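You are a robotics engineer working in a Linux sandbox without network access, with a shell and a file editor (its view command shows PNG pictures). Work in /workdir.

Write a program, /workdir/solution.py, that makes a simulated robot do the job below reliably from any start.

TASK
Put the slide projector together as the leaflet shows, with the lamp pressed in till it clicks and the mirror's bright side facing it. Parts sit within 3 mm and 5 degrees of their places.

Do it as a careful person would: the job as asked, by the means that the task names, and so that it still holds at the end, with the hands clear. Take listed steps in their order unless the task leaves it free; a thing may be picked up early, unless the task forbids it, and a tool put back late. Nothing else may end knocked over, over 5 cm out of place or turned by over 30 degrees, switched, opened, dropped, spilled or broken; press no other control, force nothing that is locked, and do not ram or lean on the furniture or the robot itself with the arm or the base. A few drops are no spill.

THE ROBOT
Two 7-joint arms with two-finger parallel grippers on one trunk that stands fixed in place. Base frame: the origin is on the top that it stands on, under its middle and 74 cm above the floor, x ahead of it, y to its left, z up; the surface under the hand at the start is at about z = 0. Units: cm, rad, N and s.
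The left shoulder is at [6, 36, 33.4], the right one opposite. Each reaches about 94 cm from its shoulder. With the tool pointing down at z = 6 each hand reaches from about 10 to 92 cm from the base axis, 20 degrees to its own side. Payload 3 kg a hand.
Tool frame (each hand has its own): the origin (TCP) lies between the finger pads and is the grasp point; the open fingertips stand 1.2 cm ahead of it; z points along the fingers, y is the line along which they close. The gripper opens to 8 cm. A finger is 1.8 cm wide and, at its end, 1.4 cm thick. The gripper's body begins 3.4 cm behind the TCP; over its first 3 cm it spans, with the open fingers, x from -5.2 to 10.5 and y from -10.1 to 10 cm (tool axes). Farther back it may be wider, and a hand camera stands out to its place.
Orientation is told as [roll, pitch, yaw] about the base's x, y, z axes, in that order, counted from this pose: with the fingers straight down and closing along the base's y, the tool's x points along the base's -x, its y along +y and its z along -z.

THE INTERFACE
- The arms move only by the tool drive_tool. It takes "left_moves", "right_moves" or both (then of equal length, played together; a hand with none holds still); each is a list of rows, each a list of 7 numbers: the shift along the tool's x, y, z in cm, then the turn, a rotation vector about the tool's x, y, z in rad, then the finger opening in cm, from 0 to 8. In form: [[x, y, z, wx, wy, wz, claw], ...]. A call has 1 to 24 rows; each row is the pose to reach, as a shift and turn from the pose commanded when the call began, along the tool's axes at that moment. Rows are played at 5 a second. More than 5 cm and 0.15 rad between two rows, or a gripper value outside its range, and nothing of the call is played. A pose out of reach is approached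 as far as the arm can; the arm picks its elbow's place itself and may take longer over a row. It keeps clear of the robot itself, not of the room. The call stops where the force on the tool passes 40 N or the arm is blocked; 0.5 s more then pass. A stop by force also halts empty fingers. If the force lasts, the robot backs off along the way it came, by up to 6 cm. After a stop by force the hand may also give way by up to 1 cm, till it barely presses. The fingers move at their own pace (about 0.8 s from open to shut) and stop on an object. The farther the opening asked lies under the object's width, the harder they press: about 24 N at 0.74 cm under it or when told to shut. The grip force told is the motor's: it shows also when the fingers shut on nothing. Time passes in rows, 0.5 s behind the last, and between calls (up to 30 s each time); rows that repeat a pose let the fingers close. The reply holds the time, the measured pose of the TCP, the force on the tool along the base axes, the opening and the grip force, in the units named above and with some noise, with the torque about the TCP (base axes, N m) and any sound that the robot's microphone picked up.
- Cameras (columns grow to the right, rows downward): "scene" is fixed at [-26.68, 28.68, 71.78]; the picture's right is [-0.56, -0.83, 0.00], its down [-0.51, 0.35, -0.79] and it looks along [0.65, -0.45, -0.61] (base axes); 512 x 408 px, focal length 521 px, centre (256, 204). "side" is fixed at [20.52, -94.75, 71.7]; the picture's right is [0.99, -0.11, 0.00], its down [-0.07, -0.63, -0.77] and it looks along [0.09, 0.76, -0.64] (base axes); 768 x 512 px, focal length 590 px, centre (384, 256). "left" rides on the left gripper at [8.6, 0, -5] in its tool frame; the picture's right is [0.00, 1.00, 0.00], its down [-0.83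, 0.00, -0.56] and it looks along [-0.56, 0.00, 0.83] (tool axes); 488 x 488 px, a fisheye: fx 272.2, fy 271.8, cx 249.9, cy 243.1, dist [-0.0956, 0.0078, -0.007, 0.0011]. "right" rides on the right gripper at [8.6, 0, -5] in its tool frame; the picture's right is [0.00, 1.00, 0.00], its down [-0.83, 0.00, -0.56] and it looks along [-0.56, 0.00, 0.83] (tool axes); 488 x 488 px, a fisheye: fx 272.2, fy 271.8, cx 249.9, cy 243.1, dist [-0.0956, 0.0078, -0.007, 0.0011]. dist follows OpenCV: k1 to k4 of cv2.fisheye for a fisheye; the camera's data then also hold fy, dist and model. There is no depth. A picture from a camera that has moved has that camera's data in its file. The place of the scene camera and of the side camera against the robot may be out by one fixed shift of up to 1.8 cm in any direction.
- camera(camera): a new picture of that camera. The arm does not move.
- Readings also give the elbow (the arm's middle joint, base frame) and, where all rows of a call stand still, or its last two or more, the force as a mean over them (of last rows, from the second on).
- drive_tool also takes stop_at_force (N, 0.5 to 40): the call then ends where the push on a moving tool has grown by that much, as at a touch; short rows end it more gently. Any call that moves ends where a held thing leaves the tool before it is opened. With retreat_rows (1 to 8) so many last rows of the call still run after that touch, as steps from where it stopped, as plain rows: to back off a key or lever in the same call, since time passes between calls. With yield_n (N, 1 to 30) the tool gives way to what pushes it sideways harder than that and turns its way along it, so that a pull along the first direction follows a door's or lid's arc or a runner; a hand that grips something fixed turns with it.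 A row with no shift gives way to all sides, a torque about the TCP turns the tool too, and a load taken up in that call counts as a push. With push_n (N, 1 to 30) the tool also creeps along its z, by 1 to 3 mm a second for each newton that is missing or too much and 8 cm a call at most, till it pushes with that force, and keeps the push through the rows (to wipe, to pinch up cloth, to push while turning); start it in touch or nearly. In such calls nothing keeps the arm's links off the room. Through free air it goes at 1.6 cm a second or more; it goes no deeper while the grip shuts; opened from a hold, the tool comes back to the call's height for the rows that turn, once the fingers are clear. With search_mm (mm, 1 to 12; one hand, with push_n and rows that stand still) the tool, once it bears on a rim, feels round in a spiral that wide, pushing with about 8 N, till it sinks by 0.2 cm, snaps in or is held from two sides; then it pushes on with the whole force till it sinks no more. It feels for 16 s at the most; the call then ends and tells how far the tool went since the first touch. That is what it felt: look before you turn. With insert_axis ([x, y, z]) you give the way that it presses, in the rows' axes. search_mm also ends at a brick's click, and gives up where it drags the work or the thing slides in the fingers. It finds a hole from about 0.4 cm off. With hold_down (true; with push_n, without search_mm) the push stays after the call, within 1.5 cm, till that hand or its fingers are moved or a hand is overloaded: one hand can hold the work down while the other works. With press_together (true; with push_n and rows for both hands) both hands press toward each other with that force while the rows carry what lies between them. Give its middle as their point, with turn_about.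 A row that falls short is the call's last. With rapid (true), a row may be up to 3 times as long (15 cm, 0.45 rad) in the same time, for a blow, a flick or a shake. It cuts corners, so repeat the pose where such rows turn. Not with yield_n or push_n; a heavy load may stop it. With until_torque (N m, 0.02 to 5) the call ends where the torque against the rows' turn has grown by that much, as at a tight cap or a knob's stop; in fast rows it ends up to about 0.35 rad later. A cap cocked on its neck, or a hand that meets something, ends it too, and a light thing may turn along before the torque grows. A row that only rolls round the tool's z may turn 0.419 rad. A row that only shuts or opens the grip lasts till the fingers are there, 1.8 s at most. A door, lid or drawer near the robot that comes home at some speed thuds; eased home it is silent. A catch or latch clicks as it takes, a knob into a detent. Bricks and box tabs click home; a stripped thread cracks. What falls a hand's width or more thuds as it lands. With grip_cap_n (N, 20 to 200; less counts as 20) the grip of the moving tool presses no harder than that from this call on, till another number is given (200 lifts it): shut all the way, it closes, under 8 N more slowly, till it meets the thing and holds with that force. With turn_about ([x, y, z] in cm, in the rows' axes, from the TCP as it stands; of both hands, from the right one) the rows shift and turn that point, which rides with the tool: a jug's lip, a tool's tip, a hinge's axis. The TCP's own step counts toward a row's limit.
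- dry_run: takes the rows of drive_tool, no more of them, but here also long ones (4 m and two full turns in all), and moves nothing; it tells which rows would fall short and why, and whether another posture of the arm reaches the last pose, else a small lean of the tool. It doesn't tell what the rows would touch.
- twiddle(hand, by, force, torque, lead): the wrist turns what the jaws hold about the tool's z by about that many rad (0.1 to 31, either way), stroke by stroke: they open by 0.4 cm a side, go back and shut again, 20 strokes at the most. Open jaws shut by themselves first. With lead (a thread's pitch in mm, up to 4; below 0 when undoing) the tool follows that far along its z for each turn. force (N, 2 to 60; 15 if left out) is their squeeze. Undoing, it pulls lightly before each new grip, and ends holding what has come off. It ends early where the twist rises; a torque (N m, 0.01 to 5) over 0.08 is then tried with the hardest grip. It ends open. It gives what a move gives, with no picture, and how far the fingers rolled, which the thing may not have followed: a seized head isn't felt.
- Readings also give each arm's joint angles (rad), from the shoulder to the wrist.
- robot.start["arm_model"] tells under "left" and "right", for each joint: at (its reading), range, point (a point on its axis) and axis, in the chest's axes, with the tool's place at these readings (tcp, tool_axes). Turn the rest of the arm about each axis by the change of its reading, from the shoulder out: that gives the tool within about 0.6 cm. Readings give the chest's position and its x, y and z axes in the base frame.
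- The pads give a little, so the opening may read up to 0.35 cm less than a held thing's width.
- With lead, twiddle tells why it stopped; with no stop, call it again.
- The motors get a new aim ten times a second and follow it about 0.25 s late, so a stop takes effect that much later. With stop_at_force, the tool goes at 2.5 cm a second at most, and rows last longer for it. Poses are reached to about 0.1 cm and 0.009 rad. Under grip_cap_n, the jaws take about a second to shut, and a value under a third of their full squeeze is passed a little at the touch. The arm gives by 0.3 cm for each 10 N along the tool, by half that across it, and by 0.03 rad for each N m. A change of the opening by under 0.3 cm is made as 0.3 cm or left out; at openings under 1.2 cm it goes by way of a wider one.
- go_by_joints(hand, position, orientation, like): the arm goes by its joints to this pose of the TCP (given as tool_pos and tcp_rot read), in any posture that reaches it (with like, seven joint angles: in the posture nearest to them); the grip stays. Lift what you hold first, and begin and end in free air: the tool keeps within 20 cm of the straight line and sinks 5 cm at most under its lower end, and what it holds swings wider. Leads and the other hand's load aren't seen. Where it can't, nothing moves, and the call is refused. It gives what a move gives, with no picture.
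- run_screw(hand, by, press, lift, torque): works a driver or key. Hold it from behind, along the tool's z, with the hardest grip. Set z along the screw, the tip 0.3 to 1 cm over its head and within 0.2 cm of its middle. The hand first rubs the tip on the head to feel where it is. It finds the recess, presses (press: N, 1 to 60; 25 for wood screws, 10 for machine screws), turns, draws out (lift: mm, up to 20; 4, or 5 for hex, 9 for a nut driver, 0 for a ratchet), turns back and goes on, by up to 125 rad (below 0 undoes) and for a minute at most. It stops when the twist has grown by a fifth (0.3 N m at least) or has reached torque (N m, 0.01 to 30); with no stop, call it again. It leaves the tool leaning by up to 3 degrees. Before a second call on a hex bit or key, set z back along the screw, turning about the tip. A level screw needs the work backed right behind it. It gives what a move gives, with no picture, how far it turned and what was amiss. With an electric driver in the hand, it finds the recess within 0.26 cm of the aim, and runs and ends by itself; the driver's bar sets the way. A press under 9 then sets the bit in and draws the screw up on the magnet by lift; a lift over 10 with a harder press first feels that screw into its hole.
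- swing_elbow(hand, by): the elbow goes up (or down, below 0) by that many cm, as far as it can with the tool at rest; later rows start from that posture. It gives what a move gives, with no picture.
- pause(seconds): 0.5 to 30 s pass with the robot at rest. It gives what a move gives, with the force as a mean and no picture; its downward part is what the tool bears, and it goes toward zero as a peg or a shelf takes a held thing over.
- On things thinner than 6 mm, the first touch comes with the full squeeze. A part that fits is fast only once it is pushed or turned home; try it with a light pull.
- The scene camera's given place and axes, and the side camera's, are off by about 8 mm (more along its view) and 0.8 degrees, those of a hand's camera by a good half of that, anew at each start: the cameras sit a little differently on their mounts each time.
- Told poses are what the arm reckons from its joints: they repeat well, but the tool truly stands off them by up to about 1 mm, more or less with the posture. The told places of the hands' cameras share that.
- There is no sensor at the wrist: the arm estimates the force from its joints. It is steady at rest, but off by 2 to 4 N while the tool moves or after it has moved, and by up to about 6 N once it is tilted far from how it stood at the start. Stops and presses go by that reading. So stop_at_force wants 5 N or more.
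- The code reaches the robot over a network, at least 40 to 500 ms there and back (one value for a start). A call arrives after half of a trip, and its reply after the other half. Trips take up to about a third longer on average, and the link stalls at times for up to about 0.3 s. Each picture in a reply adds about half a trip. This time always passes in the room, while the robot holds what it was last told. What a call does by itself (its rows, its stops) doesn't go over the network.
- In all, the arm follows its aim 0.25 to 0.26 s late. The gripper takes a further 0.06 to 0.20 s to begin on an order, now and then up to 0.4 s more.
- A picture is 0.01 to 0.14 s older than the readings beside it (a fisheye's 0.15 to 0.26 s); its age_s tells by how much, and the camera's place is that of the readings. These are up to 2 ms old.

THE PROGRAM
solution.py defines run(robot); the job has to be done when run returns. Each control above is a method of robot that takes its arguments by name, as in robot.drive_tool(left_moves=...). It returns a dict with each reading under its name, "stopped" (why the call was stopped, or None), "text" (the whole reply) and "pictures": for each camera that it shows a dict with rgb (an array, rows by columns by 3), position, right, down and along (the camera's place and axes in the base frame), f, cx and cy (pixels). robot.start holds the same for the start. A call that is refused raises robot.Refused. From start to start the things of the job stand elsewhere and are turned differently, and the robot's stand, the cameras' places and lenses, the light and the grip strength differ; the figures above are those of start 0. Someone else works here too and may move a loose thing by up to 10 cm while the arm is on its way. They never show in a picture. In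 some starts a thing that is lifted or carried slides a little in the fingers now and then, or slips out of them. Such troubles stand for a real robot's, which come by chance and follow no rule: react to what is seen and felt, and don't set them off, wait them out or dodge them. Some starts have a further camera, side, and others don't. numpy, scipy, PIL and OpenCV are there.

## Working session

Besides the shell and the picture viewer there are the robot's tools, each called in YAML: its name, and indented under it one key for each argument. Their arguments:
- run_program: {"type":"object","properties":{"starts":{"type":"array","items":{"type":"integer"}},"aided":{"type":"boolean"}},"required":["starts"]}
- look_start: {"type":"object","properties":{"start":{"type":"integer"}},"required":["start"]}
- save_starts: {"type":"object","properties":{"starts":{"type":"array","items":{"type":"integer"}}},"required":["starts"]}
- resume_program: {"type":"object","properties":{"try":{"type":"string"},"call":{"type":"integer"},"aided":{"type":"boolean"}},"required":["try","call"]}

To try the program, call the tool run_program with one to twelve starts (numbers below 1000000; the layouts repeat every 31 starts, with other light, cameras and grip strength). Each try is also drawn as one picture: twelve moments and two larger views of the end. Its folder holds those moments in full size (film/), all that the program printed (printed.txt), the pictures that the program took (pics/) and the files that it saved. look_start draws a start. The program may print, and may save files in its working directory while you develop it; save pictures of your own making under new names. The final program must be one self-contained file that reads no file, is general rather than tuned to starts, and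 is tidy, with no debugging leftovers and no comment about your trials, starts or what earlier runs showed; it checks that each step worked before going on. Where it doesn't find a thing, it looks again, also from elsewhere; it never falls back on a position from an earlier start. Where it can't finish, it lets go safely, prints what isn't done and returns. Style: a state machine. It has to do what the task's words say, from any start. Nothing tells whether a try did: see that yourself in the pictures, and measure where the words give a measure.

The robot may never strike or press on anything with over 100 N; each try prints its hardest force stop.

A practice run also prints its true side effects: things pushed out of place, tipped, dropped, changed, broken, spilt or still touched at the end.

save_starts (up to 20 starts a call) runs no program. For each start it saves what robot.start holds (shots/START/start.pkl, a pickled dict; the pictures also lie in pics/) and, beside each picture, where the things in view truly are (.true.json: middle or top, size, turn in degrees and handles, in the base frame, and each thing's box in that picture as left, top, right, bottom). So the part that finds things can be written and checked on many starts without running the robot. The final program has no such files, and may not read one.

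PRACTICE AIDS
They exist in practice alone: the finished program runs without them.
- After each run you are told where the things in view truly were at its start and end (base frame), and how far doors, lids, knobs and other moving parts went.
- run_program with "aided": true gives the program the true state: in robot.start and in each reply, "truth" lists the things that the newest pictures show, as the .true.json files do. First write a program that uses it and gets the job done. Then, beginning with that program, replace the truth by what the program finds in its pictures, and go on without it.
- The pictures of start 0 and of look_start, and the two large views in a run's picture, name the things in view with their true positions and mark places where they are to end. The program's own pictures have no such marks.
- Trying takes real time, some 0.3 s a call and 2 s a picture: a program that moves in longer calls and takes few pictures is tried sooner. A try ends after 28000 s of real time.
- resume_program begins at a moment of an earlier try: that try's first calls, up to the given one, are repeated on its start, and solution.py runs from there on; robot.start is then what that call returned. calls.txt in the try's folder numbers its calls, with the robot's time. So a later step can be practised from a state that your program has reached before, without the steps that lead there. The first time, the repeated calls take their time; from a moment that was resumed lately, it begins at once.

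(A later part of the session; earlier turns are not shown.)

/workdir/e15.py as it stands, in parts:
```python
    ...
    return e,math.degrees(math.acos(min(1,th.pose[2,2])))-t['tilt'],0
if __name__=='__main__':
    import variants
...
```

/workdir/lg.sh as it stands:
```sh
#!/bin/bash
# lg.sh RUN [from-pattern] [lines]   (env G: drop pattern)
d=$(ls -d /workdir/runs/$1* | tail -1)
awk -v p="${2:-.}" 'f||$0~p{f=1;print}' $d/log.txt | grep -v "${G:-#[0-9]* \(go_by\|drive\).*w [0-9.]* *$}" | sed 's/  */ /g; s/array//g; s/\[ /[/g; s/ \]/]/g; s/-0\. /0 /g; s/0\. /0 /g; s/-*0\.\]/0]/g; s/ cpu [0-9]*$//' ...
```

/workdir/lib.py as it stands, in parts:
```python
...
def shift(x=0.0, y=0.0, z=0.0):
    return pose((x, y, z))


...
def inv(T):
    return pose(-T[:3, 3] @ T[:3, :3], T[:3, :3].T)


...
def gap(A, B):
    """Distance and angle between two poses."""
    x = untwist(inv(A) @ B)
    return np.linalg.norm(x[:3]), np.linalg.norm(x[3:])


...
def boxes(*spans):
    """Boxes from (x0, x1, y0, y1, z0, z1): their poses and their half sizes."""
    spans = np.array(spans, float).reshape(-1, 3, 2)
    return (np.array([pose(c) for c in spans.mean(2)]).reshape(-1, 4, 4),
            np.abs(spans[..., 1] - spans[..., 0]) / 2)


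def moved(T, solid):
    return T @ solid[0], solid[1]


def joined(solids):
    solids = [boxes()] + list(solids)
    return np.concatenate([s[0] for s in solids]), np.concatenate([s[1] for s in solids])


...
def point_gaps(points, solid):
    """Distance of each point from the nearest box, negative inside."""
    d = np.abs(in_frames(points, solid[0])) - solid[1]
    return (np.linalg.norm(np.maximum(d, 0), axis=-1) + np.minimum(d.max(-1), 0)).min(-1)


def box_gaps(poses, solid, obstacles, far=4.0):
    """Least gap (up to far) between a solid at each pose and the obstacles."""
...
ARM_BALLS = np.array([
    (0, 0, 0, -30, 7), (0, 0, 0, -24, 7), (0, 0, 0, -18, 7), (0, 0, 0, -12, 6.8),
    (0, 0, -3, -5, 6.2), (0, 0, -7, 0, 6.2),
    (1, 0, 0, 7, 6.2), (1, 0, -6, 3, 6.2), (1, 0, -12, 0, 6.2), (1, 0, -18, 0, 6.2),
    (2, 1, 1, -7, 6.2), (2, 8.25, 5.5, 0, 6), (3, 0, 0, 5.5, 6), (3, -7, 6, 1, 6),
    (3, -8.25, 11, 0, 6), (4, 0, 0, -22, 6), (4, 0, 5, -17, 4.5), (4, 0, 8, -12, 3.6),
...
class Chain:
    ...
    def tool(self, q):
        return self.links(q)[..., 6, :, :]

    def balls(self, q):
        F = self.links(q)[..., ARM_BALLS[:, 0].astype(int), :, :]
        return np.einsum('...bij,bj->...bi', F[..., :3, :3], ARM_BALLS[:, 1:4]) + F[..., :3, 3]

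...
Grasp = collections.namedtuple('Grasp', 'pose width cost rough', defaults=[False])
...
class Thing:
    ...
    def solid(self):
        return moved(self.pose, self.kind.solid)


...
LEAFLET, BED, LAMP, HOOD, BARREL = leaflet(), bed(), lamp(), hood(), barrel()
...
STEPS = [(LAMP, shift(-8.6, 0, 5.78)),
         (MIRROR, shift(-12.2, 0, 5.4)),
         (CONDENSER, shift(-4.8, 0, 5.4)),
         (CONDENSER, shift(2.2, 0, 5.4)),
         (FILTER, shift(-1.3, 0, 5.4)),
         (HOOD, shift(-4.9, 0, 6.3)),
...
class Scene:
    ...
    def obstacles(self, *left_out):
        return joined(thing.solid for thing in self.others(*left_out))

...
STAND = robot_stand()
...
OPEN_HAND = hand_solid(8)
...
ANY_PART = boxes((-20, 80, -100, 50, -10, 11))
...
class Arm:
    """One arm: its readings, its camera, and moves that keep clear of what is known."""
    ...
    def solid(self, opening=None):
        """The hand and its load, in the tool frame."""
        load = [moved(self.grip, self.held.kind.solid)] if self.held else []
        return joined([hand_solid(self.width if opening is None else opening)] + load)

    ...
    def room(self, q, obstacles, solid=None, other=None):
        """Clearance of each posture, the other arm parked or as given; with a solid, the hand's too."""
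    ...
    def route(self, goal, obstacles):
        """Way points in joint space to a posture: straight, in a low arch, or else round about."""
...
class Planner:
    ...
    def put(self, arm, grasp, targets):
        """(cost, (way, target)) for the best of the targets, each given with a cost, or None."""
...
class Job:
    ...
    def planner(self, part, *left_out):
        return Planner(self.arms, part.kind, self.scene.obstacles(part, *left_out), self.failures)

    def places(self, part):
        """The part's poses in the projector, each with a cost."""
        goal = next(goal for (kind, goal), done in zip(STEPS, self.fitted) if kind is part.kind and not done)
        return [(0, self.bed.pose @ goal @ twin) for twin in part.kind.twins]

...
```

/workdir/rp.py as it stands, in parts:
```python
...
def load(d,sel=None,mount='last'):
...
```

```bash
cd /workdir && cat src/00_head.py src/10_kin.py; sed -n 135,165p src/40_job.py
```

```text
"""Assemble the slide projector with two 7-joint arms (units: cm, rad, N)."""
import collections
import contextlib
import dataclasses
import functools
import heapq
import itertools
import math

import cv2
import numpy as np
from scipy import ndimage
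from scipy.spatial.transform import Rotation

EX, EY, EZ = np.eye(3)


# --------------------------------------------------------------------------
# Geometry: poses are 4 x 4 matrices in the base frame
# --------------------------------------------------------------------------

def unit(v):
    v = np.asarray(v, float)
    return v / (np.linalg.norm(v, axis=-1, keepdims=True) + 1e-12)


def pose(position=(0, 0, 0), rotation=None):
    T = np.eye(4)
    T[:3, 3] = position
    if rotation is not None:
        T[:3, :3] = rotation
    return T


def shift(x=0.0, y=0.0, z=0.0):
    return pose((x, y, z))


def turn(axis, angle):
    return pose(rotation=Rotation.from_rotvec(unit(axis) * angle).as_matrix())


def twist(x):
    """Pose from a shift and a rotation vector, or a stack of poses from a stack of them."""
    x = np.asarray(x, float)
    T = np.tile(np.eye(4), x.shape[:-1] + (1, 1))
    T[..., :3, 3], T[..., :3, :3] = x[..., :3], Rotation.from_rotvec(x[..., 3:]).as_matrix()
    return T


def motions(**amounts):
    """A stack of poses, each made of shifts (x, y, z) and turns (rx, ry, rz) in the order given."""
    axes = dict(zip(('x', 'y', 'z', 'rx', 'ry', 'rz'), np.eye(6)))
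    return functools.reduce(np.matmul, [twist(np.outer(values, axes[name])) for name, values in amounts.items()])


def untwist(T):
    return np.r_[T[:3, 3], Rotation.from_matrix(T[:3, :3]).as_rotvec()]


def inv(T):
    return pose(-T[:3, 3] @ T[:3, :3], T[:3, :3].T)


def apply(T, points):
    return np.asarray(points, float) @ T[:3, :3].T + T[:3, 3]


def frame(position, z, x_hint):
    """Pose with this z axis, and its x axis as near to x_hint as can be."""
    z = unit(z)
    y = unit(np.cross(z, x_hint))
    return pose(position, np.column_stack([np.cross(y, z), y, z]))


def between(A, B, s):
    """The pose at fraction s of the straight way from A to B."""
    return A @ twist(s * untwist(inv(A) @ B))


def gap(A, B):
    """Distance and angle between two poses."""
    x = untwist(inv(A) @ B)
    return np.linalg.norm(x[:3]), np.linalg.norm(x[3:])


def heading(v):
    return math.atan2(v[1], v[0])


def flat(x, y, z, yaw):
    return shift(x, y, z) @ turn(EZ, yaw)


def boxes(*spans):
    """Boxes from (x0, x1, y0, y1, z0, z1): their poses and their half sizes."""
    spans = np.array(spans, float).reshape(-1, 3, 2)
    return (np.array([pose(c) for c in spans.mean(2)]).reshape(-1, 4, 4),
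            np.abs(spans[..., 1] - spans[..., 0]) / 2)


def moved(T, solid):
    return T @ solid[0], solid[1]


def joined(solids):
    solids = [boxes()] + list(solids)
    return np.concatenate([s[0] for s in solids]), np.concatenate([s[1] for s in solids])


def in_frames(points, frames):
    """Each point in each of the frames."""
    axes = frames[:, :3, :3]
    local = points @ axes.transpose(1, 0, 2).reshape(3, -1) - np.einsum('bi,bij->bj', frames[:, :3, 3], axes).ravel()
    return local.reshape(*points.shape[:-1], len(frames), 3)


def point_gaps(points, solid):
    """Distance of each point from the nearest box, negative inside."""
    d = np.abs(in_frames(points, solid[0])) - solid[1]
    return (np.linalg.norm(np.maximum(d, 0), axis=-1) + np.minimum(d.max(-1), 0)).min(-1)


def box_gaps(poses, solid, obstacles, far=4.0):
    """Least gap (up to far) between a solid at each pose and the obstacles."""
    A = poses[:, None] @ solid[0]
    B, half_b = obstacles
    local = in_frames(A[..., :3, 3], B)
    rough = np.linalg.norm(np.maximum(np.abs(local) - half_b, 0), axis=-1)
    n, a, b = np.nonzero(rough - np.linalg.norm(solid[1], axis=1)[:, None] < far)
    gaps = np.full(len(poses), float(far))
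    if len(n):
        R = B[b, :3, :3].transpose(0, 2, 1) @ A[n, a, :3, :3]
        t, ha, hb, size = local[n, a, b], solid[1][a], half_b[b], np.abs(R)
        best = np.maximum(
            (np.abs(t) - hb - np.einsum('kij,kj->ki', size, ha)).max(1),
            (np.abs(np.einsum('ki,kij->kj', t, R)) - ha - np.einsum('ki,kij->kj', hb, size)).max(1))
        for i, j in itertools.product(range(3), repeat=2):
            i1, i2, j1, j2 = (i + 1) % 3, (i + 2) % 3, (j + 1) % 3, (j + 2) % 3
            apart = (np.abs(t[:, i2] * R[:, i1, j] - t[:, i1] * R[:, i2, j])
                     - hb[:, i1] * size[:, i2, j] - hb[:, i2] * size[:, i1, j]
                     - ha[:, j1] * size[:, i, j2] - ha[:, j2] * size[:, i, j1])
            length = np.hypot(R[:, i1, j], R[:, i2, j])
            best = np.maximum(best, np.where(length > 0.02, apart / (length + 1e-9), -np.inf))
        np.minimum.at(gaps, n, best)
    return gaps


def cheapest(options, weigh, estimate, patience):
    """The (cost, result) of least cost among (cost, item) options, or None.

    weigh(item) gives (further cost, result) or None; estimate(item) is a quick guess at that
    further cost. Once there is a result, only so many more items are weighed.
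    """
    queue = [(cost, k, cost, item, False) for k, (cost, item) in enumerate(options) if cost < math.inf]
    heapq.heapify(queue)
    best = None
    while queue and patience > 0 and queue[0][0] < (best[0] if best else math.inf):
        _, k, cost, item, estimated = heapq.heappop(queue)
        if not estimated:
            heapq.heappush(queue, (cost + estimate(item), k, cost, item, True))
            continue
        outcome = weigh(item)
        if outcome and (best is None or cost + outcome[0] < best[0]):
            best = cost + outcome[0], outcome[1]
        patience -= best is not None
    return best


# --------------------------------------------------------------------------
# The robot's body
# --------------------------------------------------------------------------

TOOL_DOWN = pose(rotation=np.diag([-1.0, 1.0, -1.0]))
HAND_CAMERA = frame((8.6, 0, -5), (-0.5603, 0, 0.8283), EY)

# Per joint: link length, offset along the joint, twist (modified Denavit-Hartenberg).
LINKS = [(0, 0, 0), (0, 0, -90), (0, 31.6, 90), (8.25, 0, 90), (-8.25, 38.4, -90), (0, 0, 90), (8.8, 20.7, 90)]
JOINT_ZERO = np.array([0, 0, 0, 0, 0, math.pi, math.pi])

# Balls that cover the arm: link, centre in the link's frame, radius.
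ARM_BALLS = np.array([
    (0, 0, 0, -30, 7), (0, 0, 0, -24, 7), (0, 0, 0, -18, 7), (0, 0, 0, -12, 6.8),
    (0, 0, -3, -5, 6.2), (0, 0, -7, 0, 6.2),
    (1, 0, 0, 7, 6.2), (1, 0, -6, 3, 6.2), (1, 0, -12, 0, 6.2), (1, 0, -18, 0, 6.2),
    (2, 1, 1, -7, 6.2), (2, 8.25, 5.5, 0, 6), (3, 0, 0, 5.5, 6), (3, -7, 6, 1, 6),
    (3, -8.25, 11, 0, 6), (4, 0, 0, -22, 6), (4, 0, 5, -17, 4.5), (4, 0, 8, -12, 3.6),
    (4, 0, 9, -7, 3.6), (4, 0, 8, 0, 5.2), (4, 0, 3, 0, 5.2), (5, 0, 0, 0.5, 5.2),
    (5, 8.8, 3.5, 0, 5), (5, 8.8, -1.5, 0, 5), (6, 0, 0, -14, 4.8)])


def hand_solid(*openings):
    """The gripper in the tool frame: fingers that sweep through the openings, body, brackets and camera."""
    inner, outer = min(openings) / 2, max(openings) / 2
    fingers = [(-x, x, s * (inner + y0), s * (outer + y1), z0, z1) for s in (-1, 1) for x, y0, y1, z0, z1 in
               ((0.9, 0, 1.45, -0.9, 1.2), (1.05, 0.5, 2.0, -1.9, -0.9), (1.1, 1.0, 2.65, -3.4, -1.9))]
    body = boxes((-2.1, 2.1, -10.2, 10.2, -7, -3.4), (-3.2, 3.2, -10.4, 10.2, -12.5, -7),
                 (-5.3, -2, -1.9, 1.9, -8.2, -4.3), (3, 8.5, -1, 1, -10, -6),
                 (-4.4, 4.4, -4.4, 9.2, -16, -11.5))
    camera = moved(HAND_CAMERA, boxes((-2, 2, -1.8, 1.8, -3, 0.5)))
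    return joined([boxes(*fingers), body, camera])


class Chain:
    """Kinematics of one arm; the methods take stacks of joint vectors."""

    def __init__(self, side, start):
        model = start['arm_model'][side]
        mirror = -1 if side == 'left' else 1
        self.sign = np.array([mirror, 1, mirror, -1, mirror, -1, mirror])
        self.shoulder = np.add(start['chest position'], model['point'][0])
        self.low, self.high = np.array(model['range']).T

    def links(self, q):
        angles = np.asarray(q, float) * self.sign + JOINT_ZERO
        T, frames = pose(self.shoulder), []
        for k, (a, d, alpha) in enumerate(LINKS):
            spin = np.tile(np.eye(4), angles.shape[:-1] + (1, 1))
            spin[..., 0, 0] = spin[..., 1, 1] = np.cos(angles[..., k])
            spin[..., 1, 0] = np.sin(angles[..., k])
            spin[..., 0, 1] = -spin[..., 1, 0]
            ca, sa = math.cos(math.radians(alpha)), math.sin(math.radians(alpha))
            T = T @ np.array([[1, 0, 0, a], [0, ca, -sa, -sa * d], [0, sa, ca, ca * d], [0, 0, 0, 1]]) @ spin
            frames.append(T)
        return np.stack(frames, -3)

    def tool(self, q):
        return self.links(q)[..., 6, :, :]

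    def balls(self, q):
        F = self.links(q)[..., ARM_BALLS[:, 0].astype(int), :, :]
        return np.einsum('...bij,bj->...bi', F[..., :3, :3], ARM_BALLS[:, 1:4]) + F[..., :3, 3]

    def slack(self, q):
        """How far the joints are from their limits."""
        return np.minimum(q - self.low, self.high - q).min(-1)

    def postures(self, T, samples=200):
        """Joint vectors that reach the tool pose, sampled along the last joint."""
        last = np.linspace(self.low[6] + 0.1, self.high[6] - 0.1, samples)
        angle = np.tile(last * self.sign[6] + math.pi, 2)[:, None]
        branch = np.repeat([1.0, -1.0], samples)[:, None]
        x, y, z, p = T[:3].T
        x6 = np.cos(angle) * x - np.sin(angle) * y
        z6 = np.sin(angle) * x + np.cos(angle) * y
        back = self.shoulder - (p - 20.7 * z - 8.8 * x6)
        span = np.linalg.norm(back, axis=1, keepdims=True)
        upper, fore = math.hypot(31.6, 8.25), math.hypot(38.4, 8.25)
        with np.errstate(invalid='ignore'):
            inner = np.arccos((upper ** 2 + fore ** 2 - span ** 2) / (2 * upper * fore))
            lean = np.arccos((fore ** 2 + span ** 2 - upper ** 2) / (2 * fore * span)) + math.atan2(8.25, 38.4)
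            a, b = (back * x6).sum(1, keepdims=True), -(back @ z)[:, None]
            sixth = np.arctan2(a, b) + branch * np.arccos(-span * np.cos(lean) / np.hypot(a, b))
        fourth = math.pi + math.atan2(8.25, 31.6) + math.atan2(8.25, 38.4) - inner
        z5 = np.sin(sixth) * x6 - np.cos(sixth) * z
        z4 = unit(np.cross(back, z5))
        x4 = np.cross(z5, z4)
        fifth = np.arctan2((z6 * x4).sum(1), (z6 * z4).sum(1))
        x3 = np.cos(fourth) * x4 + np.sin(fourth) * z5
        z3 = np.cos(fourth) * z5 - np.sin(fourth) * x4
        found = []
        for s in (1, -1):
            first = np.arctan2(s * z3[:, 1], s * z3[:, 0])
            z2 = np.stack([-np.sin(first), np.cos(first), 0 * first], 1)
            third = np.arctan2((z2 * x3).sum(1), -(z2 * z4).sum(1))
            found.append(np.column_stack([first, s * np.arccos(np.clip(z3[:, 2], -1, 1)), third,
                                          -fourth, fifth, sixth, angle]))
        q = (np.concatenate(found) - JOINT_ZERO) * self.sign
        middle = (self.low + self.high) / 2
        q = (q[np.isfinite(q).all(1)] - middle + math.pi) % math.tau - math.pi + middle
        return q[self.slack(q) > 0]

    def follow(self, q, poses):
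        """Joint vectors along the tool's straight way through the poses, with the least joint motion."""
        path, begin = [], self.tool(q)
        for end in poses:
            distance, angle = gap(begin, end)
            count = max(1, math.ceil(max(distance / 1.5, angle / 0.1)))
            for k in range(1, count + 1):
                goal = between(begin, end, k / count)
                for _ in range(2):
                    F = self.links(q)
                    axes = F[:, :3, 2] * self.sign[:, None]
                    J = np.vstack([np.cross(axes, F[6, :3, 3] - F[:, :3, 3]).T / 30, axes.T])
                    error = np.r_[(goal - F[6])[:3, 3] / 30, untwist(goal @ inv(F[6]))[3:]]
                    q = q + J.T @ np.linalg.solve(J @ J.T + 1e-4 * np.eye(6), error)
                path.append(q)
            begin = end
        return np.array(path) if gap(self.tool(q), begin)[0] < 0.1 else None



    def survey(self):
        """Look over the table with both hands, and find the leaflet and the bed."""
        for arm in self.arms:
            arm.drive(shift(z=max(0, 37 - arm.tool[2, 3])) @ arm.aim, step=4.5)
        self.scene, self.views, height = Scene(), [], next(self.survey_heights)
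        for arm in self.arms:
            for point in OVERVIEWS[arm.side]:
                toward = lambda camera: 3 * np.linalg.norm(unit(camera[:3, 3] - point) - (0.3, 0, 0.95))
                self.look_at(point, height, [arm], toward, ANY_LEAFLET)
        if not (self.scene.find(LEAFLET, self.views) and self.scene.find(BED, self.views)):
            self.vain_searches += 1
            raise Trouble('the leaflet or the bed is not in sight')
        return self.calibrate

    def calibrate(self):
        """Look at the bed from several sides: that tells how it stands and how each camera sits."""
        (leaflet, bed), overviews = self.scene.things, list(self.views)
        near = {arm: [] for arm in self.arms[::-1]}
        for arm, views in near.items():
            alike = lambda camera: sum(4 * max(0, 1.4 - gap(camera, view.pose)[1]) ** 2 for view in views)
            while len(views) < 3:
                views.append(self.look_at(bed.pose[:3, 3] + 3 * EZ, 22, [arm], alike))

        def fit(arm, T):
            arm.mount, spread = arm.told_mount, [1, 1, 0.01, 0.001, 0.001, 0.1]
            T, _ = refine(BED.shape, T, near[arm], [leaflet], spread, reaches=(14, 10, 6, 4), calibrate=True)
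            views = [view for view in self.views if view.arm is arm]
            return refine(BED.shape, T, views, [leaflet], spread, reaches=(4, 2.5, 1.5, 1.5), calibrate=True)

        start = max(bed.pose, bed.pose @ HALF_TURN, key=lambda T: sum(fit(arm, T)[1] for arm in self.arms))
```

```bash
cd /workdir && cat > e18.py <<'EOF'
import pickle,glob,sys
from lib import *
np.set_printoptions(precision=2,suppress=True,linewidth=200)
start=pickle.load(open('shots/0/start.pkl','rb'))
class R: pass
r=R(); r.start=start
L,Rr=Arm(r,'left'),Arm(r,'right'); L.other=Rr; Rr.other=L
for f in sorted(glob.glob('runs/031_start76/v03[6-9]*')):
    d=pickle.load(open(f,'rb')); q=d['q']; arm=L if d['side']=='left' else Rr
    b=arm.chain.balls(q)
    g=point_gaps(b,STAND)-ARM_BALLS[:,4]
    print(f,q,d['tool'][:3,3]); print('  stand gaps',g[7:]); print('  hand', box_gaps(d['tool'][None],OPEN_HAND,STAND,30), 'room',arm.room(q,boxes(),OPEN_HAND,d['oq']))
    ob=arm.other.chain.balls(d['oq'])
    print('  other', (np.linalg.norm(b[:,None]-ob,axis=-1)-ARM_BALLS[:,4][:,None]-ARM_BALLS[:,4]).min())
    print('  own', (np.linalg.norm(b[17:,None]-b[:9],axis=-1)-ARM_BALLS[17:,4][:,None]-ARM_BALLS[:9,4]).min())
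    print(b[[11,13,15,17,19,21,22,24]])
EOF
OMP_NUM_THREADS=1 python e18.py; grep -n "^2[4-9][0-9]" runs/031_start76/calls.txt | head -20 | cut -c1-250; ls runs/031_start76/film
```

```text
runs/031_start76/v036_approach.pkl [ 0.97  0.03  0.4   2.5  -0.47  0.4  -2.14] [ 15.93 -14.01  19.86]
  stand gaps [21.2  27.2  29.95 30.19 29.13 21.31 18.59 17.18 15.33 19.87 22.79 23.31 20.21 15.29 11.85 12.34 12.78 13.49]
  hand [11.27] room [1.14]
  other 9.406536774211737
  own 24.521049676043383
[[ 13.51  28.26  64.71]
 [  8.93  17.98  63.94]
 [ 11.2   11.26  56.17]
 [ 19.84   4.08  50.03]
 [ 21.09  -2.75  40.24]
 [ 13.02  -1.17  38.1 ]
 [ 10.73  -8.97  42.97]
 [ 12.89 -11.11  33.23]]
runs/031_start76/v037_approach.pkl [ 1.3   0.04  0.09  2.4  -0.01  0.7   0.62] [ 14.49 -12.63  19.86]
  stand gaps [21.19 27.19 29.63 29.72 28.38 20.73 17.88 16.4  14.56 19.62 22.6  23.09 20.1  15.34 12.04 17.47 16.51 15.73]
  hand [7.2] room [0.63]
  other 8.856748685531045
  own 23.892071213284442
[[ 13.19  27.55  64.61]
 [  8.38  17.35  64.55]
 [ 10.65   9.97  57.39]
 [ 19.62   4.95  49.76]
 [ 20.91  -2.67  40.58]
 [ 12.53  -4.08  40.56]
 [ 14.47 -12.69  44.04]
 [ 14.49 -12.65  33.84]]
runs/031_start76/v038_approach.pkl [ 0.13  0.35  1.47  2.44 -0.99  0.68 -1.58] [  4.81 -14.11  19.33]
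  stand gaps [20.83 26.47 31.97 33.21 32.85 26.34 22.75 19.95 16.47 17.98 18.78 17.56 13.23  8.74  5.83  3.67  4.52  5.65]
  hand [5.41] room [1.35]
  other 7.36547107115227
  own 21.32580384359379
[[ 21.61  26.17  60.91]
 [ 15.08  17.15  62.72]
 [ 13.26   9.83  55.39]
 [ 15.74  -1.68  50.34]
 [ 12.29  -8.95  41.44]
 [  6.6   -3.16  38.92]
 [ -0.06  -8.91  42.45]
 [  2.02 -11.1   32.71]]
runs/031_start76/v039_checkgrip.pkl [ 0.15  0.38  1.47  2.44 -1.02  0.71 -1.54] [  4.46 -14.16  19.32]
  stand gaps [20.77 26.34 31.92 33.34 33.03 26.64 23.06 20.18 16.61 18.01 18.65 17.37 13.    8.49  5.57  3.55  4.42  5.57]
  hand [5.14] room [1.28]
  other 7.280106453332528
  own 21.625167886151566
[[ 22.24  25.82  60.42]
 [ 15.67  16.88  62.46]
 [ 13.56   9.55  55.22]
 [ 15.62  -2.09  50.29]
 [ 11.83  -9.36  41.54]
 [  6.27  -3.44  39.02]
 [ -0.53  -9.09  42.44]
 [  1.6  -11.23  32.69]]
240:240 440.4 s drive_tool
241:241 445.6 s drive_tool
242:242 448.5 s drive_tool
243:243 451.3 s go_by_joints
244:244 454.0 s go_by_joints
245:245 455.4 s drive_tool
246:246 456.2 s drive_tool
247:247 456.4 s camera
248:248 461.3 s go_by_joints
249:249 465.0 s drive_tool
250:250 467.0 s drive_tool
251:251 468.4 s drive_tool
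252:252 469.4 s drive_tool
253:253 470.8 s drive_tool
254:254 471.9 s drive_tool
255:255 474.1 s drive_tool
256:256 475.1 s drive_tool
257:257 476.3 s drive_tool
258:258 478.2 s drive_tool
259:259 480.9 s drive_tool
00_0s.png
01_40s.png
02_94s.png
03_136s.png
04_193s.png
05_268s.png
06_333s.png
07_459s.png
08_635s.png
09_839s.png
10_930s.png
11_1084s.png
```

View /workdir/runs/031_start76/film/08_635s.png

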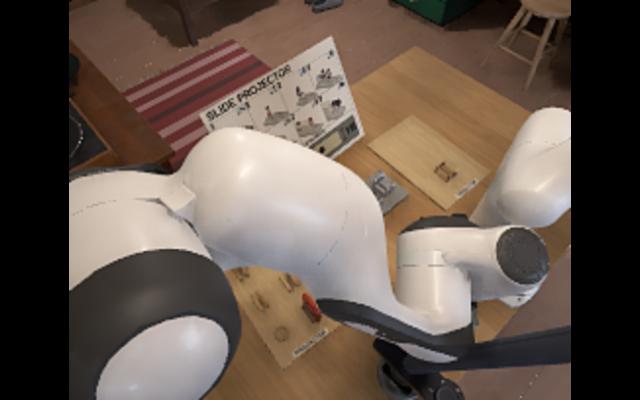

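```bash
cd /workdir && cat src/28_scene.py | sed -n 1,138p
```

```text
# --------------------------------------------------------------------------
# What stands where
# --------------------------------------------------------------------------

WORK_AREA = (4, 72, -76, 36)
LEAST_MERIT = 0.33
# How a held part may have slid down and swung between the fingers, and how far off its edges may then be (px).
SLIDES = [(0, 0), (1.2, 0), (0, 0.25), (0, -0.25), *itertools.product((0, 2), (-1, -0.5, 0.5, 1))]
CLOSE_UP = (14, 9, 5, 3, 2, 1.5)


def around(point, radius):
    return point[0] - radius, point[0] + radius, point[1] - radius, point[1] + radius


class Scene:
    """The things found so far."""

    def __init__(self):
        self.things = []

    def others(self, *left_out):
        return [thing for thing in self.things if thing not in left_out]

    def obstacles(self, *left_out):
        return joined(thing.solid for thing in self.others(*left_out))

    def loose(self, kind=None):
        """The parts that are not fitted yet, all of them or those of one kind."""
        return [thing for thing in self.things if thing.kind.grasps and not thing.fitted and kind in (None, thing.kind)]

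    def find(self, kind, views, area=WORK_AREA, anyhow=False, least=LEAST_MERIT):
        """Search the views for one more thing of a kind, standing as usual or anyhow; return it, or None."""
        rests = [shift(z=kind.level) @ kind.rests[0]]
        if anyhow:
            rests = [shift(z=level) @ rest for rest in kind.rests for level in LEVELS]
        T, merit = Matcher(kind.shape, views, self.things).search(kind, rests, area)
        if merit < least:
            return None
        self.things.append(Thing(kind, squared(kind, T)))
        return self.things[-1]

    def follow(self, part, views):
        """Fit a loose part to views, at rest or else leaning; tell whether it is still about where it was."""
        kind, others = part.kind, self.others(part)
        matcher = Matcher(kind.shape, views, others)
        T, merit = matcher.best_near([part.pose], [0.3, 0.3, 0.3, 0.06, 0.06, 0.08])
        at_rest = matcher.best_near([levelled(kind, T)], [0.3, 0.3, 0.02, 0.004, 0.004, 0.08])
        if at_rest[1] > 0.93 * merit:
            T, merit = at_rest
        if merit < LEAST_MERIT:
            return False
        part.pose = squared(kind, T)
        if kind is MIRROR and sum(bright_side(part.pose, view, others) for view in views) < -0.2:
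            part.pose = part.pose @ HALF_TURN
        return True

    def follow_held(self, view, rough, known):
        """Fit the grip of the part in the view's own hand, as it was or else slid; tell whether it is seen there.

        A grip that is known from earlier views is only changed if the part has slid.
        """
        arm, part = view.arm, view.arm.held
        matcher = Matcher(part.kind.shape, [view], self.others(part))
        spread = np.array([0.6, 0.1, 0.6, 0.1, 0.25, 0.3] if rough else [0.6, 0.04, 0.6, 0.015, 0.15, 0.015])
        starts = [shift(z=-drop) @ arm.tool @ turn(EY, angle) @ arm.grip for drop, angle in SLIDES]
        fits = matcher.fits_near(starts, spread, arm.tool, CLOSE_UP)
        T, merit = max(fits, key=lambda fit: fit[1] * (1 - 0.06 * min(2, gap(fit[0], part.pose)[0])))
        firm = matcher.settle(part.pose, [0.1, 0.04, 0.1, 0.008, 0.015, 0.008], arm.tool, CLOSE_UP[1:])
        if firm[1] > 0.9 * merit - 0.02:
            T, merit = part.pose if known else firm[0], firm[1]
        if merit < 0.5 * LEAST_MERIT:
            return False
        if part.kind.round:
            T = frame(T[:3, 3], T[:3, 2], part.pose[:3, 0])
        if part.kind is MIRROR and bright_side(T, view, self.others(part)) < -0.2:
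            T = T @ HALF_TURN
        part.pose, arm.grip = T, inv(arm.tool) @ T
        return True

    def follow_bed(self, views, anywhere=False):
        """Fit the bed with the parts on it to views, near its place or anywhere about; move them if it has shifted."""
        bed, *_ = whole = [thing for thing in self.things if thing.kind is BED or thing.fitted]
        into, others, starts = inv(bed.pose), self.others(*whole), [bed.pose]
        shape = Shape(*((colour, apply(into @ thing.pose, corners)) for thing in whole
                        for colour, corners in thing.kind.shape.pieces), step=0.5, halo_below=2.5)
        if anywhere:
            T, merit = Matcher(shape, views, others).search(BED, BED.rests, around(bed.pose[:, 3], 13))
            starts += [flat(*T[:2, 3], 0, heading(s * T[:, 0])) for s in (1, -1) if merit]
        spread = [0.4, 0.4, 0.003, 0.0003, 0.0003, 0.03]
        fits = [refine(shape, T, views, others, spread, T, (8, 5, 3, 2, 1.5)) for T in starts]
        T, quality = max(fits, key=lambda fit: fit[1])
        distance, angle = gap(T, bed.pose)
        if quality > 0.3 and distance + 12 * angle > 0.2:
            for thing in whole:
                thing.pose = T @ into @ thing.pose

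    def update(self, view, wanted=None):
        """Follow the wanted part and those that a view shows well; one that has gone is searched for nearby.

        Any but the wanted part is left where it was unless it is clearly seen elsewhere.
        """
        gone = [part for part in self.loose() if (part is wanted or view.shows_well(part, self.others(part)))
                and not self.follow(part, [view])]
        self.things = self.others(*gone)
        for part in gone:
            least = LEAST_MERIT if part is wanted else 1.3 * LEAST_MERIT
            found = self.find(part.kind, [view], around(part.pose[:, 3], 13), True, least)
            if not (found and self.follow(found, [view])):
                self.things = self.others(found) + ([] if part is wanted else [part])

    def clear_spots(self, obstacles, bed, count=5):
        """Places on the bare table, near the bed, with room around them."""
        grid = np.stack(np.meshgrid(np.arange(16, bed[0, 3] + 26, 2), np.arange(-48, 49, 2) + bed[1, 3], [0]), -1)
        grid = grid.reshape(-1, 3)
        room = point_gaps(grid + EZ / 2, joined([obstacles, STAND, FENCE]))
        merit = np.minimum(room, 11) - 0.08 * np.linalg.norm(grid - bed[:3, 3], axis=1)
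        spots = []
        while len(spots) < count:
            spots.append(grid[np.argmax(merit)])
            merit[np.linalg.norm(grid - spots[-1], axis=1) < 13] = -np.inf
        return spots


def bright_side(T, view, others):
    """From 1 where the view shows the mirror's bright side to be its +x side, to -1 for its -x side."""
    eye = apply(inv(T), view.pose[:3, 3])
    side = np.sign(eye[0])
    window = apply(T, [(0.45 * side, y, z) for y in np.linspace(-1.2, 1.2, 7) for z in np.linspace(-0.8, 1.4, 7)])
    local = apply(inv(view.pose), window)
    pixels = view.pixels(local)
    seen = view.open_depth(pixels, others) > np.linalg.norm(local, axis=1)
    if seen.mean() < 0.4 or abs(unit(eye)[0]) < 0.25:
        return 0.0
    x, y = (pixels[seen] + 0.5).astype(int).T
    return side * (1 - 2 * view.chance[y, x, list(COLOURS).index('blue')].mean())
```

```bash
cd /workdir && cat > e19.py <<'EOF'
import pickle,glob,sys,time
from lib import *
np.set_printoptions(precision=2,suppress=True,linewidth=200)
start=pickle.load(open('shots/0/start.pkl','rb'))
class R: pass
r=R(); r.start=start
def load(f):
    job=Job(r); d=pickle.load(open(f,'rb'))
    kinds={k.name:k for k in globals().values() if isinstance(k,Kind)}
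    for n,T,fit in d['things']:
        t=Thing(kinds[n],T); t.fitted=fit; job.scene.things.append(t)
        if n==BED.name: job.bed=t
    for k,(kind,goal) in enumerate(STEPS[:d['step']]):
        job.fitted[k]=True
    arm=job.arms[d['side']=='right']; arm.joints=d['q']; arm.tool=arm.aim=d['tool']; arm.width=d['width']; arm.other.joints=d['oq']; arm.other.tool=arm.other.chain.tool(d['oq'])
    if d['held']:
        arm.held=min((t for t in job.scene.things if t.kind.name==d['held']),key=lambda t:gap(t.pose,d['tool'])[0]); arm.grip=d['grip']
    return job,arm
if __name__=='__main__':
    job,arm=load(glob.glob('runs/031_start76/v039*')[0])
    pl=job.planner(arm.held); put=pl.put(arm,Grasp(inv(arm.grip),arm.width,0,False),job.places(arm.held))
    goal=put[1][0].posture; print(arm.joints,goal)
    obs=job.scene.obstacles(arm.held); solid=arm.solid()
    ends=np.array([arm.joints,goal])
    sink=min(0, box_gaps(arm.chain.tool(ends), solid, ANY_PART).min() - 2); print('sink',sink)
    o2=joined([obs,moved(shift(z=sink),ANY_PART)])
    print(arm.room(ends,o2,solid,arm.other.joints))
    steps=np.linspace(*ends,20)
    print(arm.room(steps,o2,solid,arm.other.joints)); print(arm.room(steps,boxes(),solid,arm.other.joints)); print(arm.room(steps,boxes(),None,arm.other.joints))
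    print(box_gaps(arm.chain.tool(steps),solid,STAND,20))
    print(arm.chain.tool(steps)[:,:3,3])
    for i in range(3):
        t=time.time()
        try: print(arm.route(goal,obs))
        except Trouble as e: print(e)
        print(time.time()-t)
EOF
OMP_NUM_THREADS=1 python e19.py
```

```text
[ 0.15  0.38  1.47  2.44 -1.02  0.71 -1.54] [ 1.11  0.4   0.    1.84 -0.14  1.18 -0.38]
sink -0.582182976761497
[1.28 2.58]
[ 1.28 -1.05 -2.51 -2.74 -2.61 -2.92 -2.64 -2.28 -2.53 -2.67 -2.67 -2.55 -2.3  -1.94 -1.45 -0.85 -0.19  0.57  1.49  2.58]
[ 1.28 -1.05 -2.51 -2.74 -2.61 -2.92 -2.64 -0.72  1.91  4.    4.    4.    4.    4.    4.    4.    4.    4.    4.    4.  ]
[ 1.28 -1.05 -2.51 -2.74 -2.61 -2.92 -2.64 -0.72  1.91  4.12  4.3   4.49  4.68  4.88  5.07  5.26  5.46  5.66  5.85  6.04]
[ 2.92  3.37  4.33  4.98  5.3   6.38  6.69  6.96  6.84  7.81  8.15  8.67 10.36 11.57 12.19 12.19 11.99 13.81 15.29 13.64]
[[  4.52 -14.17  19.32]
 [  6.26 -14.63  18.77]
 [  8.   -14.99  18.23]
 [  9.74 -15.27  17.7 ]
 [ 11.47 -15.47  17.2 ]
 [ 13.19 -15.59  16.74]
 [ 14.89 -15.66  16.34]
 [ 16.57 -15.67  16.  ]
 [ 18.23 -15.64  15.74]
 [ 19.85 -15.58  15.56]
 [ 21.44 -15.5   15.48]
 [ 22.99 -15.4   15.5 ]
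 [ 24.5  -15.3   15.63]
 [ 25.97 -15.21  15.87]
 [ 27.39 -15.13  16.23]
 [ 28.76 -15.07  16.71]
 [ 30.08 -15.03  17.32]
 [ 31.34 -15.03  18.05]
 [ 32.53 -15.06  18.91]
 [ 33.66 -15.13  19.9 ]]
the left arm finds no clear way
7.757818937301636
the left arm finds no clear way
7.558788061141968
the left arm finds no clear way
8.282767534255981
```

```bash
cd /workdir && cat probe.py | head -70; grep -h -c REFUSED runs/02[5-9]*/log.txt runs/03*/log.txt | sort -n | uniq -c; grep -h "dry " runs/0[23]*/log.txt | cut -c1-260 | sort | uniq -c | sort -rn | head -8
```

```text
import re, pickle
def run(robot):
    job=Job(robot); out=[]
    for arm in job.arms: arm.drive(shift(z=max(0, 37 - arm.tool[2, 3])) @ arm.aim, step=4.5)
    for side,centre,dirs in((0,(6,-36),(0,0.7)),(1,(6,-36),(0,0.7)),(0,(0,0),(0,0.6)),(1,(0,0),(0,-0.6))):
        arm=job.arms[side]
        for yaw in np.arange(8)*math.tau/8:
            H=pose((34,centre[1]+(8 if side==0 or centre[1] else -8),30))@turn(EZ,yaw)@TOOL_DOWN
            p=arm.posture_for(H,ANY_LEAFLET.__class__(joined([boxes((48,80,-60,20,0,28))])),arm.joints,arm.solid())
            if not p: continue
            try: job.travel(arm,p[1],boxes((48,80,-60,20,0,28)))
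            except Trouble as e: print(arm.side,'%.1f'%yaw,e,arm.joints,p[1].round(2),arm.tool[:3,3].round(1)); continue
            for d,z,lean in itertools.product(dirs,(2.5,7),(0,0.4)):
                u=np.array([math.cos(d),math.sin(d),0]); R=(turn(np.cross(EZ,u),lean)@H)[:3,:3]; c=np.array([*centre,z])
                P=[pose(c+30*u,R),pose(c+4*u,R)]
                t=robot.dry_run(**{arm.side+'_moves':[untwist(inv(arm.aim)@T).tolist()+[6] for T in P]})['text']
                out.append(dict(side=arm.side,q=arm.joints,oq=arm.other.joints,P=P,text=t,c=centre,d=d,z=z,lean=lean,yaw=yaw))
    pickle.dump(out,open('probe.pkl','wb')); print(len(out))
     35 0
      2 1
      1 3
      2 4
      1 74
      1    dry left hand would fall short: row 3 (row 3: the arm would meet the robot's body; short by 1.4 cm and 0.0 rad; no clear posture reaches the last pose from here)
```

```bash
cd /workdir && for f in runs/02[5-9]*/log.txt runs/03*/log.txt; do n=$(grep -c REFUSED $f); if [ $n -gt 0 ] && [ $n -lt 30 ]; then echo "== $f"; grep -B2 -A2 REFUSED $f | cut -c1-130 | head -12; fi; done | head -90
```

```text
== runs/027_start18/log.txt
   move lens barrel left relay w 4.25 rough [-0.53 -0.03 -2.13] [ 0.98  0.04 -0.22] take [ 21.44 -28.34   2.5 ] [ 0.16 -0.01 -0.99
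approach lens barrel cpu 63
   REFUSED go_by_joints it found no way there; nothing moved
   #256 go_by l t470 [ 28.11 -25.26  16.09] F [ 2. -0. -1.] w 6.61  
   REFUSED go_by_joints it found no way there; nothing moved
   #258 go_by l t471 [ 24.93 -26.92  15.78] F [1. 1. 1.] w 6.61  
   REFUSED go_by_joints it found no way there; nothing moved
   #260 drive l t472 [ 21.45 -28.31  15.58] F [ 2.  3. -1.] w 6.61  
   #261 drive l t474 [ 21.45 -28.31  15.58] F [ 2.  2. -1.] w 6.0  
== runs/028_start24/log.txt
carry lens barrel cpu 58
   #259 go_by r t486 [ 26.27 -52.65  21.13] F [ 3. -0. -2.] w 4.33  
   REFUSED go_by_joints it found no way there; nothing moved
   #261 go_by r t488 [ 29.58 -46.62  17.84] F [ 0. -2. -2.] w 4.33  
   #262 go_by r t490 [ 35.97 -40.66  22.64] F [ 1. -2. -2.] w 4.33  
== runs/028_start26/log.txt
   move lens barrel left final w 4.3  [-0.69  0.    2.6 ] [0.97 0.   0.26] take [ 25.79 -45.28   3.45] [ 0.21 -0.29 -0.93] 6.1 put
approach lens barrel cpu 57
   REFUSED go_by_joints it found no way there; nothing moved
   #278 go_by l t508 [ 30.41 -38.93  15.54] F [-0.  1.  0.] w 6.6  
   REFUSED go_by_joints it found no way there; nothing moved
   REFUSED go_by_joints it found no way there; nothing moved
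   #281 drive l t510 [ 28.22 -42.35  15.48] F [-2. -0.  1.] w 6.6  
   REFUSED go_by_joints it found no way there; nothing moved
   #283 drive l t513 [ 25.78 -45.27  15.84] F [-0.  1.  2.] w 6.6  
   #284 drive l t514 [ 25.81 -45.29  15.89] F [-1.  0.  2.] w 6.1  
== runs/028_start53/log.txt
carry lens barrel cpu 53
   #233 go_by r t424 [ 25.05 -51.31  15.52] F [ 2. -0. -1.] w 7.0  
   REFUSED go_by_joints it found no way there; nothing moved
   #235 go_by r t427 [ 33.69 -51.37  16.75] F [ 2. -1. -1.] w 7.0  
   #236 go_by r t428 [ 43.08 -58.83  32.45] F [ 1. -1. -1.] w 7.0  
== runs/031_start71/log.txt
approach lens barrel cpu 344
   #381 go_by l t846 [ 22.   -13.41  21.12] F [-3.  2. -1.] w 1.43  
   REFUSED go_by_joints it found no way there; nothing moved
   #383 go_by l t848 [ 14.89 -13.76  17.48] F [-1. -1.  0.] w 1.43  
   REFUSED go_by_joints it found no way there; nothing moved
   REFUSED go_by_joints it found no way there; nothing moved
   #386 drive l t850 [ 11.33 -13.5   15.83] F [-2.  1.  1.] w 1.43  
   REFUSED go_by_joints it found no way there; nothing moved
   #388 drive l t852 [ 11.35 -13.5   15.83] F [-2.  1.  1.] w 1.43  
TROUBLE the left arm was stopped on its way: 
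```

```bash
cd /workdir && ls runs/031_start71 | head -8; cat runs/031_start71/printed.txt | tail -20; G=zzzz ./lg.sh 031_start71 "choose lens" 400 | grep -v "REFUSED" | grep -v "^ #" | cut -c1-190 | head -120
```

```text
log.txt
pics
printed.txt
solution.py
v000_survey.pkl
v001_survey.pkl
v002_survey.pkl
v003_survey.pkl
lens barrel: the left arm finds no clear way
lens barrel: the left arm finds no clear way
lens barrel: the left arm finds no clear way
lens barrel: the left arm finds no clear way
lens barrel: the left arm finds no clear way
lens barrel: the left arm finds no clear way
lens barrel: the left arm finds no clear way
lens barrel: the left arm finds no clear way
lens barrel: the left arm finds no clear way
lens barrel: the left arm finds no clear way
lens barrel: the left arm finds no clear way
lens barrel: the left arm finds no clear way
lens barrel: the left arm finds no clear way
lens barrel: the left arm finds no clear way
lens barrel: the left arm finds no clear way
lens barrel: the left arm finds no clear way
lens barrel: the left arm finds no clear way
lens barrel: the left arm finds no clear way
lens barrel: the left arm finds no clear way
lens barrel: the left arm finds no clear way
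choose lens barrel
 move lens barrel left relay w 5.5 rough [-0.43 0.02 1.69] [0.77 -0.29 -0.56] take [8.88 -20.01 2.6] [0.41 -0.45 -0.79] 7.3 put [46.82 15.78 2.58] [0.19 0.6 -0.77] 6.5
approach lens barrel
TROUBLE the left arm was stopped on its way: 
recover lens barrel
choose lens barrel
 move lens barrel left relay w 5.0 rough [-0.27 0.01 1.8] [0.94 0.07 -0.34] take [8.87 -19.9 2.44] [0 -0.32 -0.95] 6.8 put [49.27 18.27 2.42] [-0.29 -0.19 -0.94] 6.0
approach lens barrel
 view 57
 follow lens barrel True 0.46 0.45 [9.34 -21.65 2.15] tilt 0.00 moved 0.06 0.03
grasp lens barrel
check_grip lens barrel
 view 58
 held True 0.16 0.27 [0.35 0.16 -0.14 0.01 0.01 0.01]
carry lens barrel
check_grip lens barrel
 view 59
 held True 0.27 0.28 [0.06 0.02 -0.03 0 0 0]
lower lens barrel
 above 0.05 [-0.04 0.02]
release lens barrel
choose lens barrel
 move lens barrel left final w 4.3 [-0.69 0 2.6] [0.97 0 0.26] take [49.84 18.83 2.84] [0.18 0.18 -0.97] 6.1 put [24.07 -39.43 6.04] [-0.48 -0.26 -0.84] 5.3
approach lens barrel
 view 60
 follow lens barrel True 0.50 0.48 [47.58 17.02 2.15] tilt 0.00 moved 0.42 0.06
grasp lens barrel
TROUBLE the lift was stopped
recover lens barrel
choose lens barrel
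seek lens barrel
 view 61
 search lens barrel 0.59 (([48.72, 18.18, 2.38]), ([0.76, 0.65, 0.07])) 2s
 view 62
 follow lens barrel True 0.61 0.60 [48.67 18.16 2.15] tilt 0.00 moved 0.24 0.07
choose lens barrel
 move lens barrel left final w 4.3 [-0.69 0 2.6] [0.97 0 0.26] take [50.77 19.71 2.82] [0.04 0.36 -0.93] 6.1 put [24.07 -39.43 6.04] [-0.48 -0.26 -0.84] 5.3
approach lens barrel
 view 63
 follow lens barrel True 0.51 0.49 [48.67 18.15 2.15] tilt 0.00 moved 0.01 0.01
grasp lens barrel
check_grip lens barrel
 view 64
 held True 0.37 0.37 [0.12 0.01 -0.08 0 0.01 0]
carry lens barrel
check_grip lens barrel
 view 65
 held True 0.28 0.28 [0.01 0.01 0 0 0.01 -0.01]
line_up lens barrel
 bedfit [0.05 0]
lower lens barrel
 above 0.02 [0.05 -0.08]
feel lens barrel
 view 66
 held True 0.27 0.27 [0 0 0 0 0 0]
 above 0.02 [0.01 -0.05]
release lens barrel
inspect lens barrel
 view 67
 sits lens barrel False 0.28 0.36 [0 0.01 0.03 0 0.01 0] [-0.14 0.13 0.07 0.01 0.09 0]
 view 68
 follow_bed 2 [23.7 -25.01 0.03] -1.570 same
 sits lens barrel False 0.39 0.46 [0 0.06 0.14 0 0.01 0] [-0.14 0.11 0.08 0 0.08 0]
 view 69
 follow_bed 3 [23.7 -25.01 0.03] -1.570 same
 sits lens barrel False 0.37 0.45 [0 0.05 0.14 0 0.01 0] [-0.13 0.08 0.07 0 0.08 0]
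TROUBLE it does not sit in its place
recover lens barrel
choose lens barrel
 move lens barrel left final w 4.3 [-0.69 0 2.6] [0.97 0 0.26] take [24.15 -39.54 5.95] [-0.48 -0.19 -0.85] 5.2 put [24.07 -39.43 6.04] [-0.48 -0.26 -0.84] 5.3
approach lens barrel
 view 70
 follow lens barrel True 0.37 0.28 [23.83 -36.92 5.6] tilt 0.08 moved 0.05 0.01
grasp lens barrel
TROUBLE the lift was stopped
recover lens barrel
choose lens barrel
seek lens barrel
 view 71
 search lens barrel 0.00 False 1s
 view 72
 search lens barrel 0.28 (([24.23, -35.05, 3.9]), ([-0.11, -0.07, -0.99])) 2s
 view 73
 follow lens barrel False 0.25 0.26 [24.23 -35.05 3.9] tilt 0.13 moved 0.00 0.00
 view 74
 search lens barrel 0.34 (([44. , -19.66, 5.09]), ([-0.96, -0.03, -0.27])) 2s
 view 75
 follow lens barrel False 0.24 0.19 [44. -19.66 5.09] tilt 0.27 moved 0.00 0.00
 view 76
 search lens barrel 0.23 (([4.56, 1.19, 5.89]), ([-0.04, -0.03, -1.])) 2s
 view 77
 search lens barrel 0.27 (([26.82, -35.97, 4.32]), ([0.97, -0.23, -0.03])) 3s
 view 78
 search lens barrel 0.36 (([3.05, -5.04, 6.44]), ([0.23, -0.11, 0.97])) 3s
 view 79
 follow lens barrel False 0.23 0.21 [3.05 -5.04 6.44] tilt 0.26 moved 0.00 0.00
 view 80
 search lens barrel 0.27 (([24.12, -34.77, 5.58]), ([-0.11, 0.02, -0.99])) 2s
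 view 81
 search lens barrel 0.26 (([22.03, -35.53, 3.49]), ([0.18, -0.04, -0.98])) 2s
 view 82
 search lens barrel 0.31 (([45.06, -3.17, 4.49]), ([-1. , -0.01, 0.03])) 2s
 view 83
 follow lens barrel False 0.23 0.23 [45.06 -3.17 4.49] tilt 0.03 moved 0.00 0.00
 view 84
 search lens barrel 0.23 (([6.66, 2.08, 5.6]), ([0.04, 0.02, 1.])) 2s
 view 85
 search lens barrel 0.26 (([42.48, -46.38, 5.95]), ([-0.21, 0.01, 0.98])) 1s
 view 86
 search lens barrel 0.22 (([-4.17, -93.56, 4.76]), ([-1. , -0.05, 0.01])) 1s
TROUBLE it is nowhere to be seen
recover lens barrel
choose lens barrel
seek lens barrel
 view 87
 search lens barrel 0.39 (([23.75, -34.83, 5.22]), ([0.99, 0.12, 0.08])) 1s
 view 88
 follow lens barrel False 0.30 0.27 [23.75 -34.83 5.22] tilt 0.08 moved 0.00 0.00
 view 89
 search lens barrel 0.29 (([23.86, -34.72, 5.78]), ([1. , 0.01, -0.03])) 2s
```

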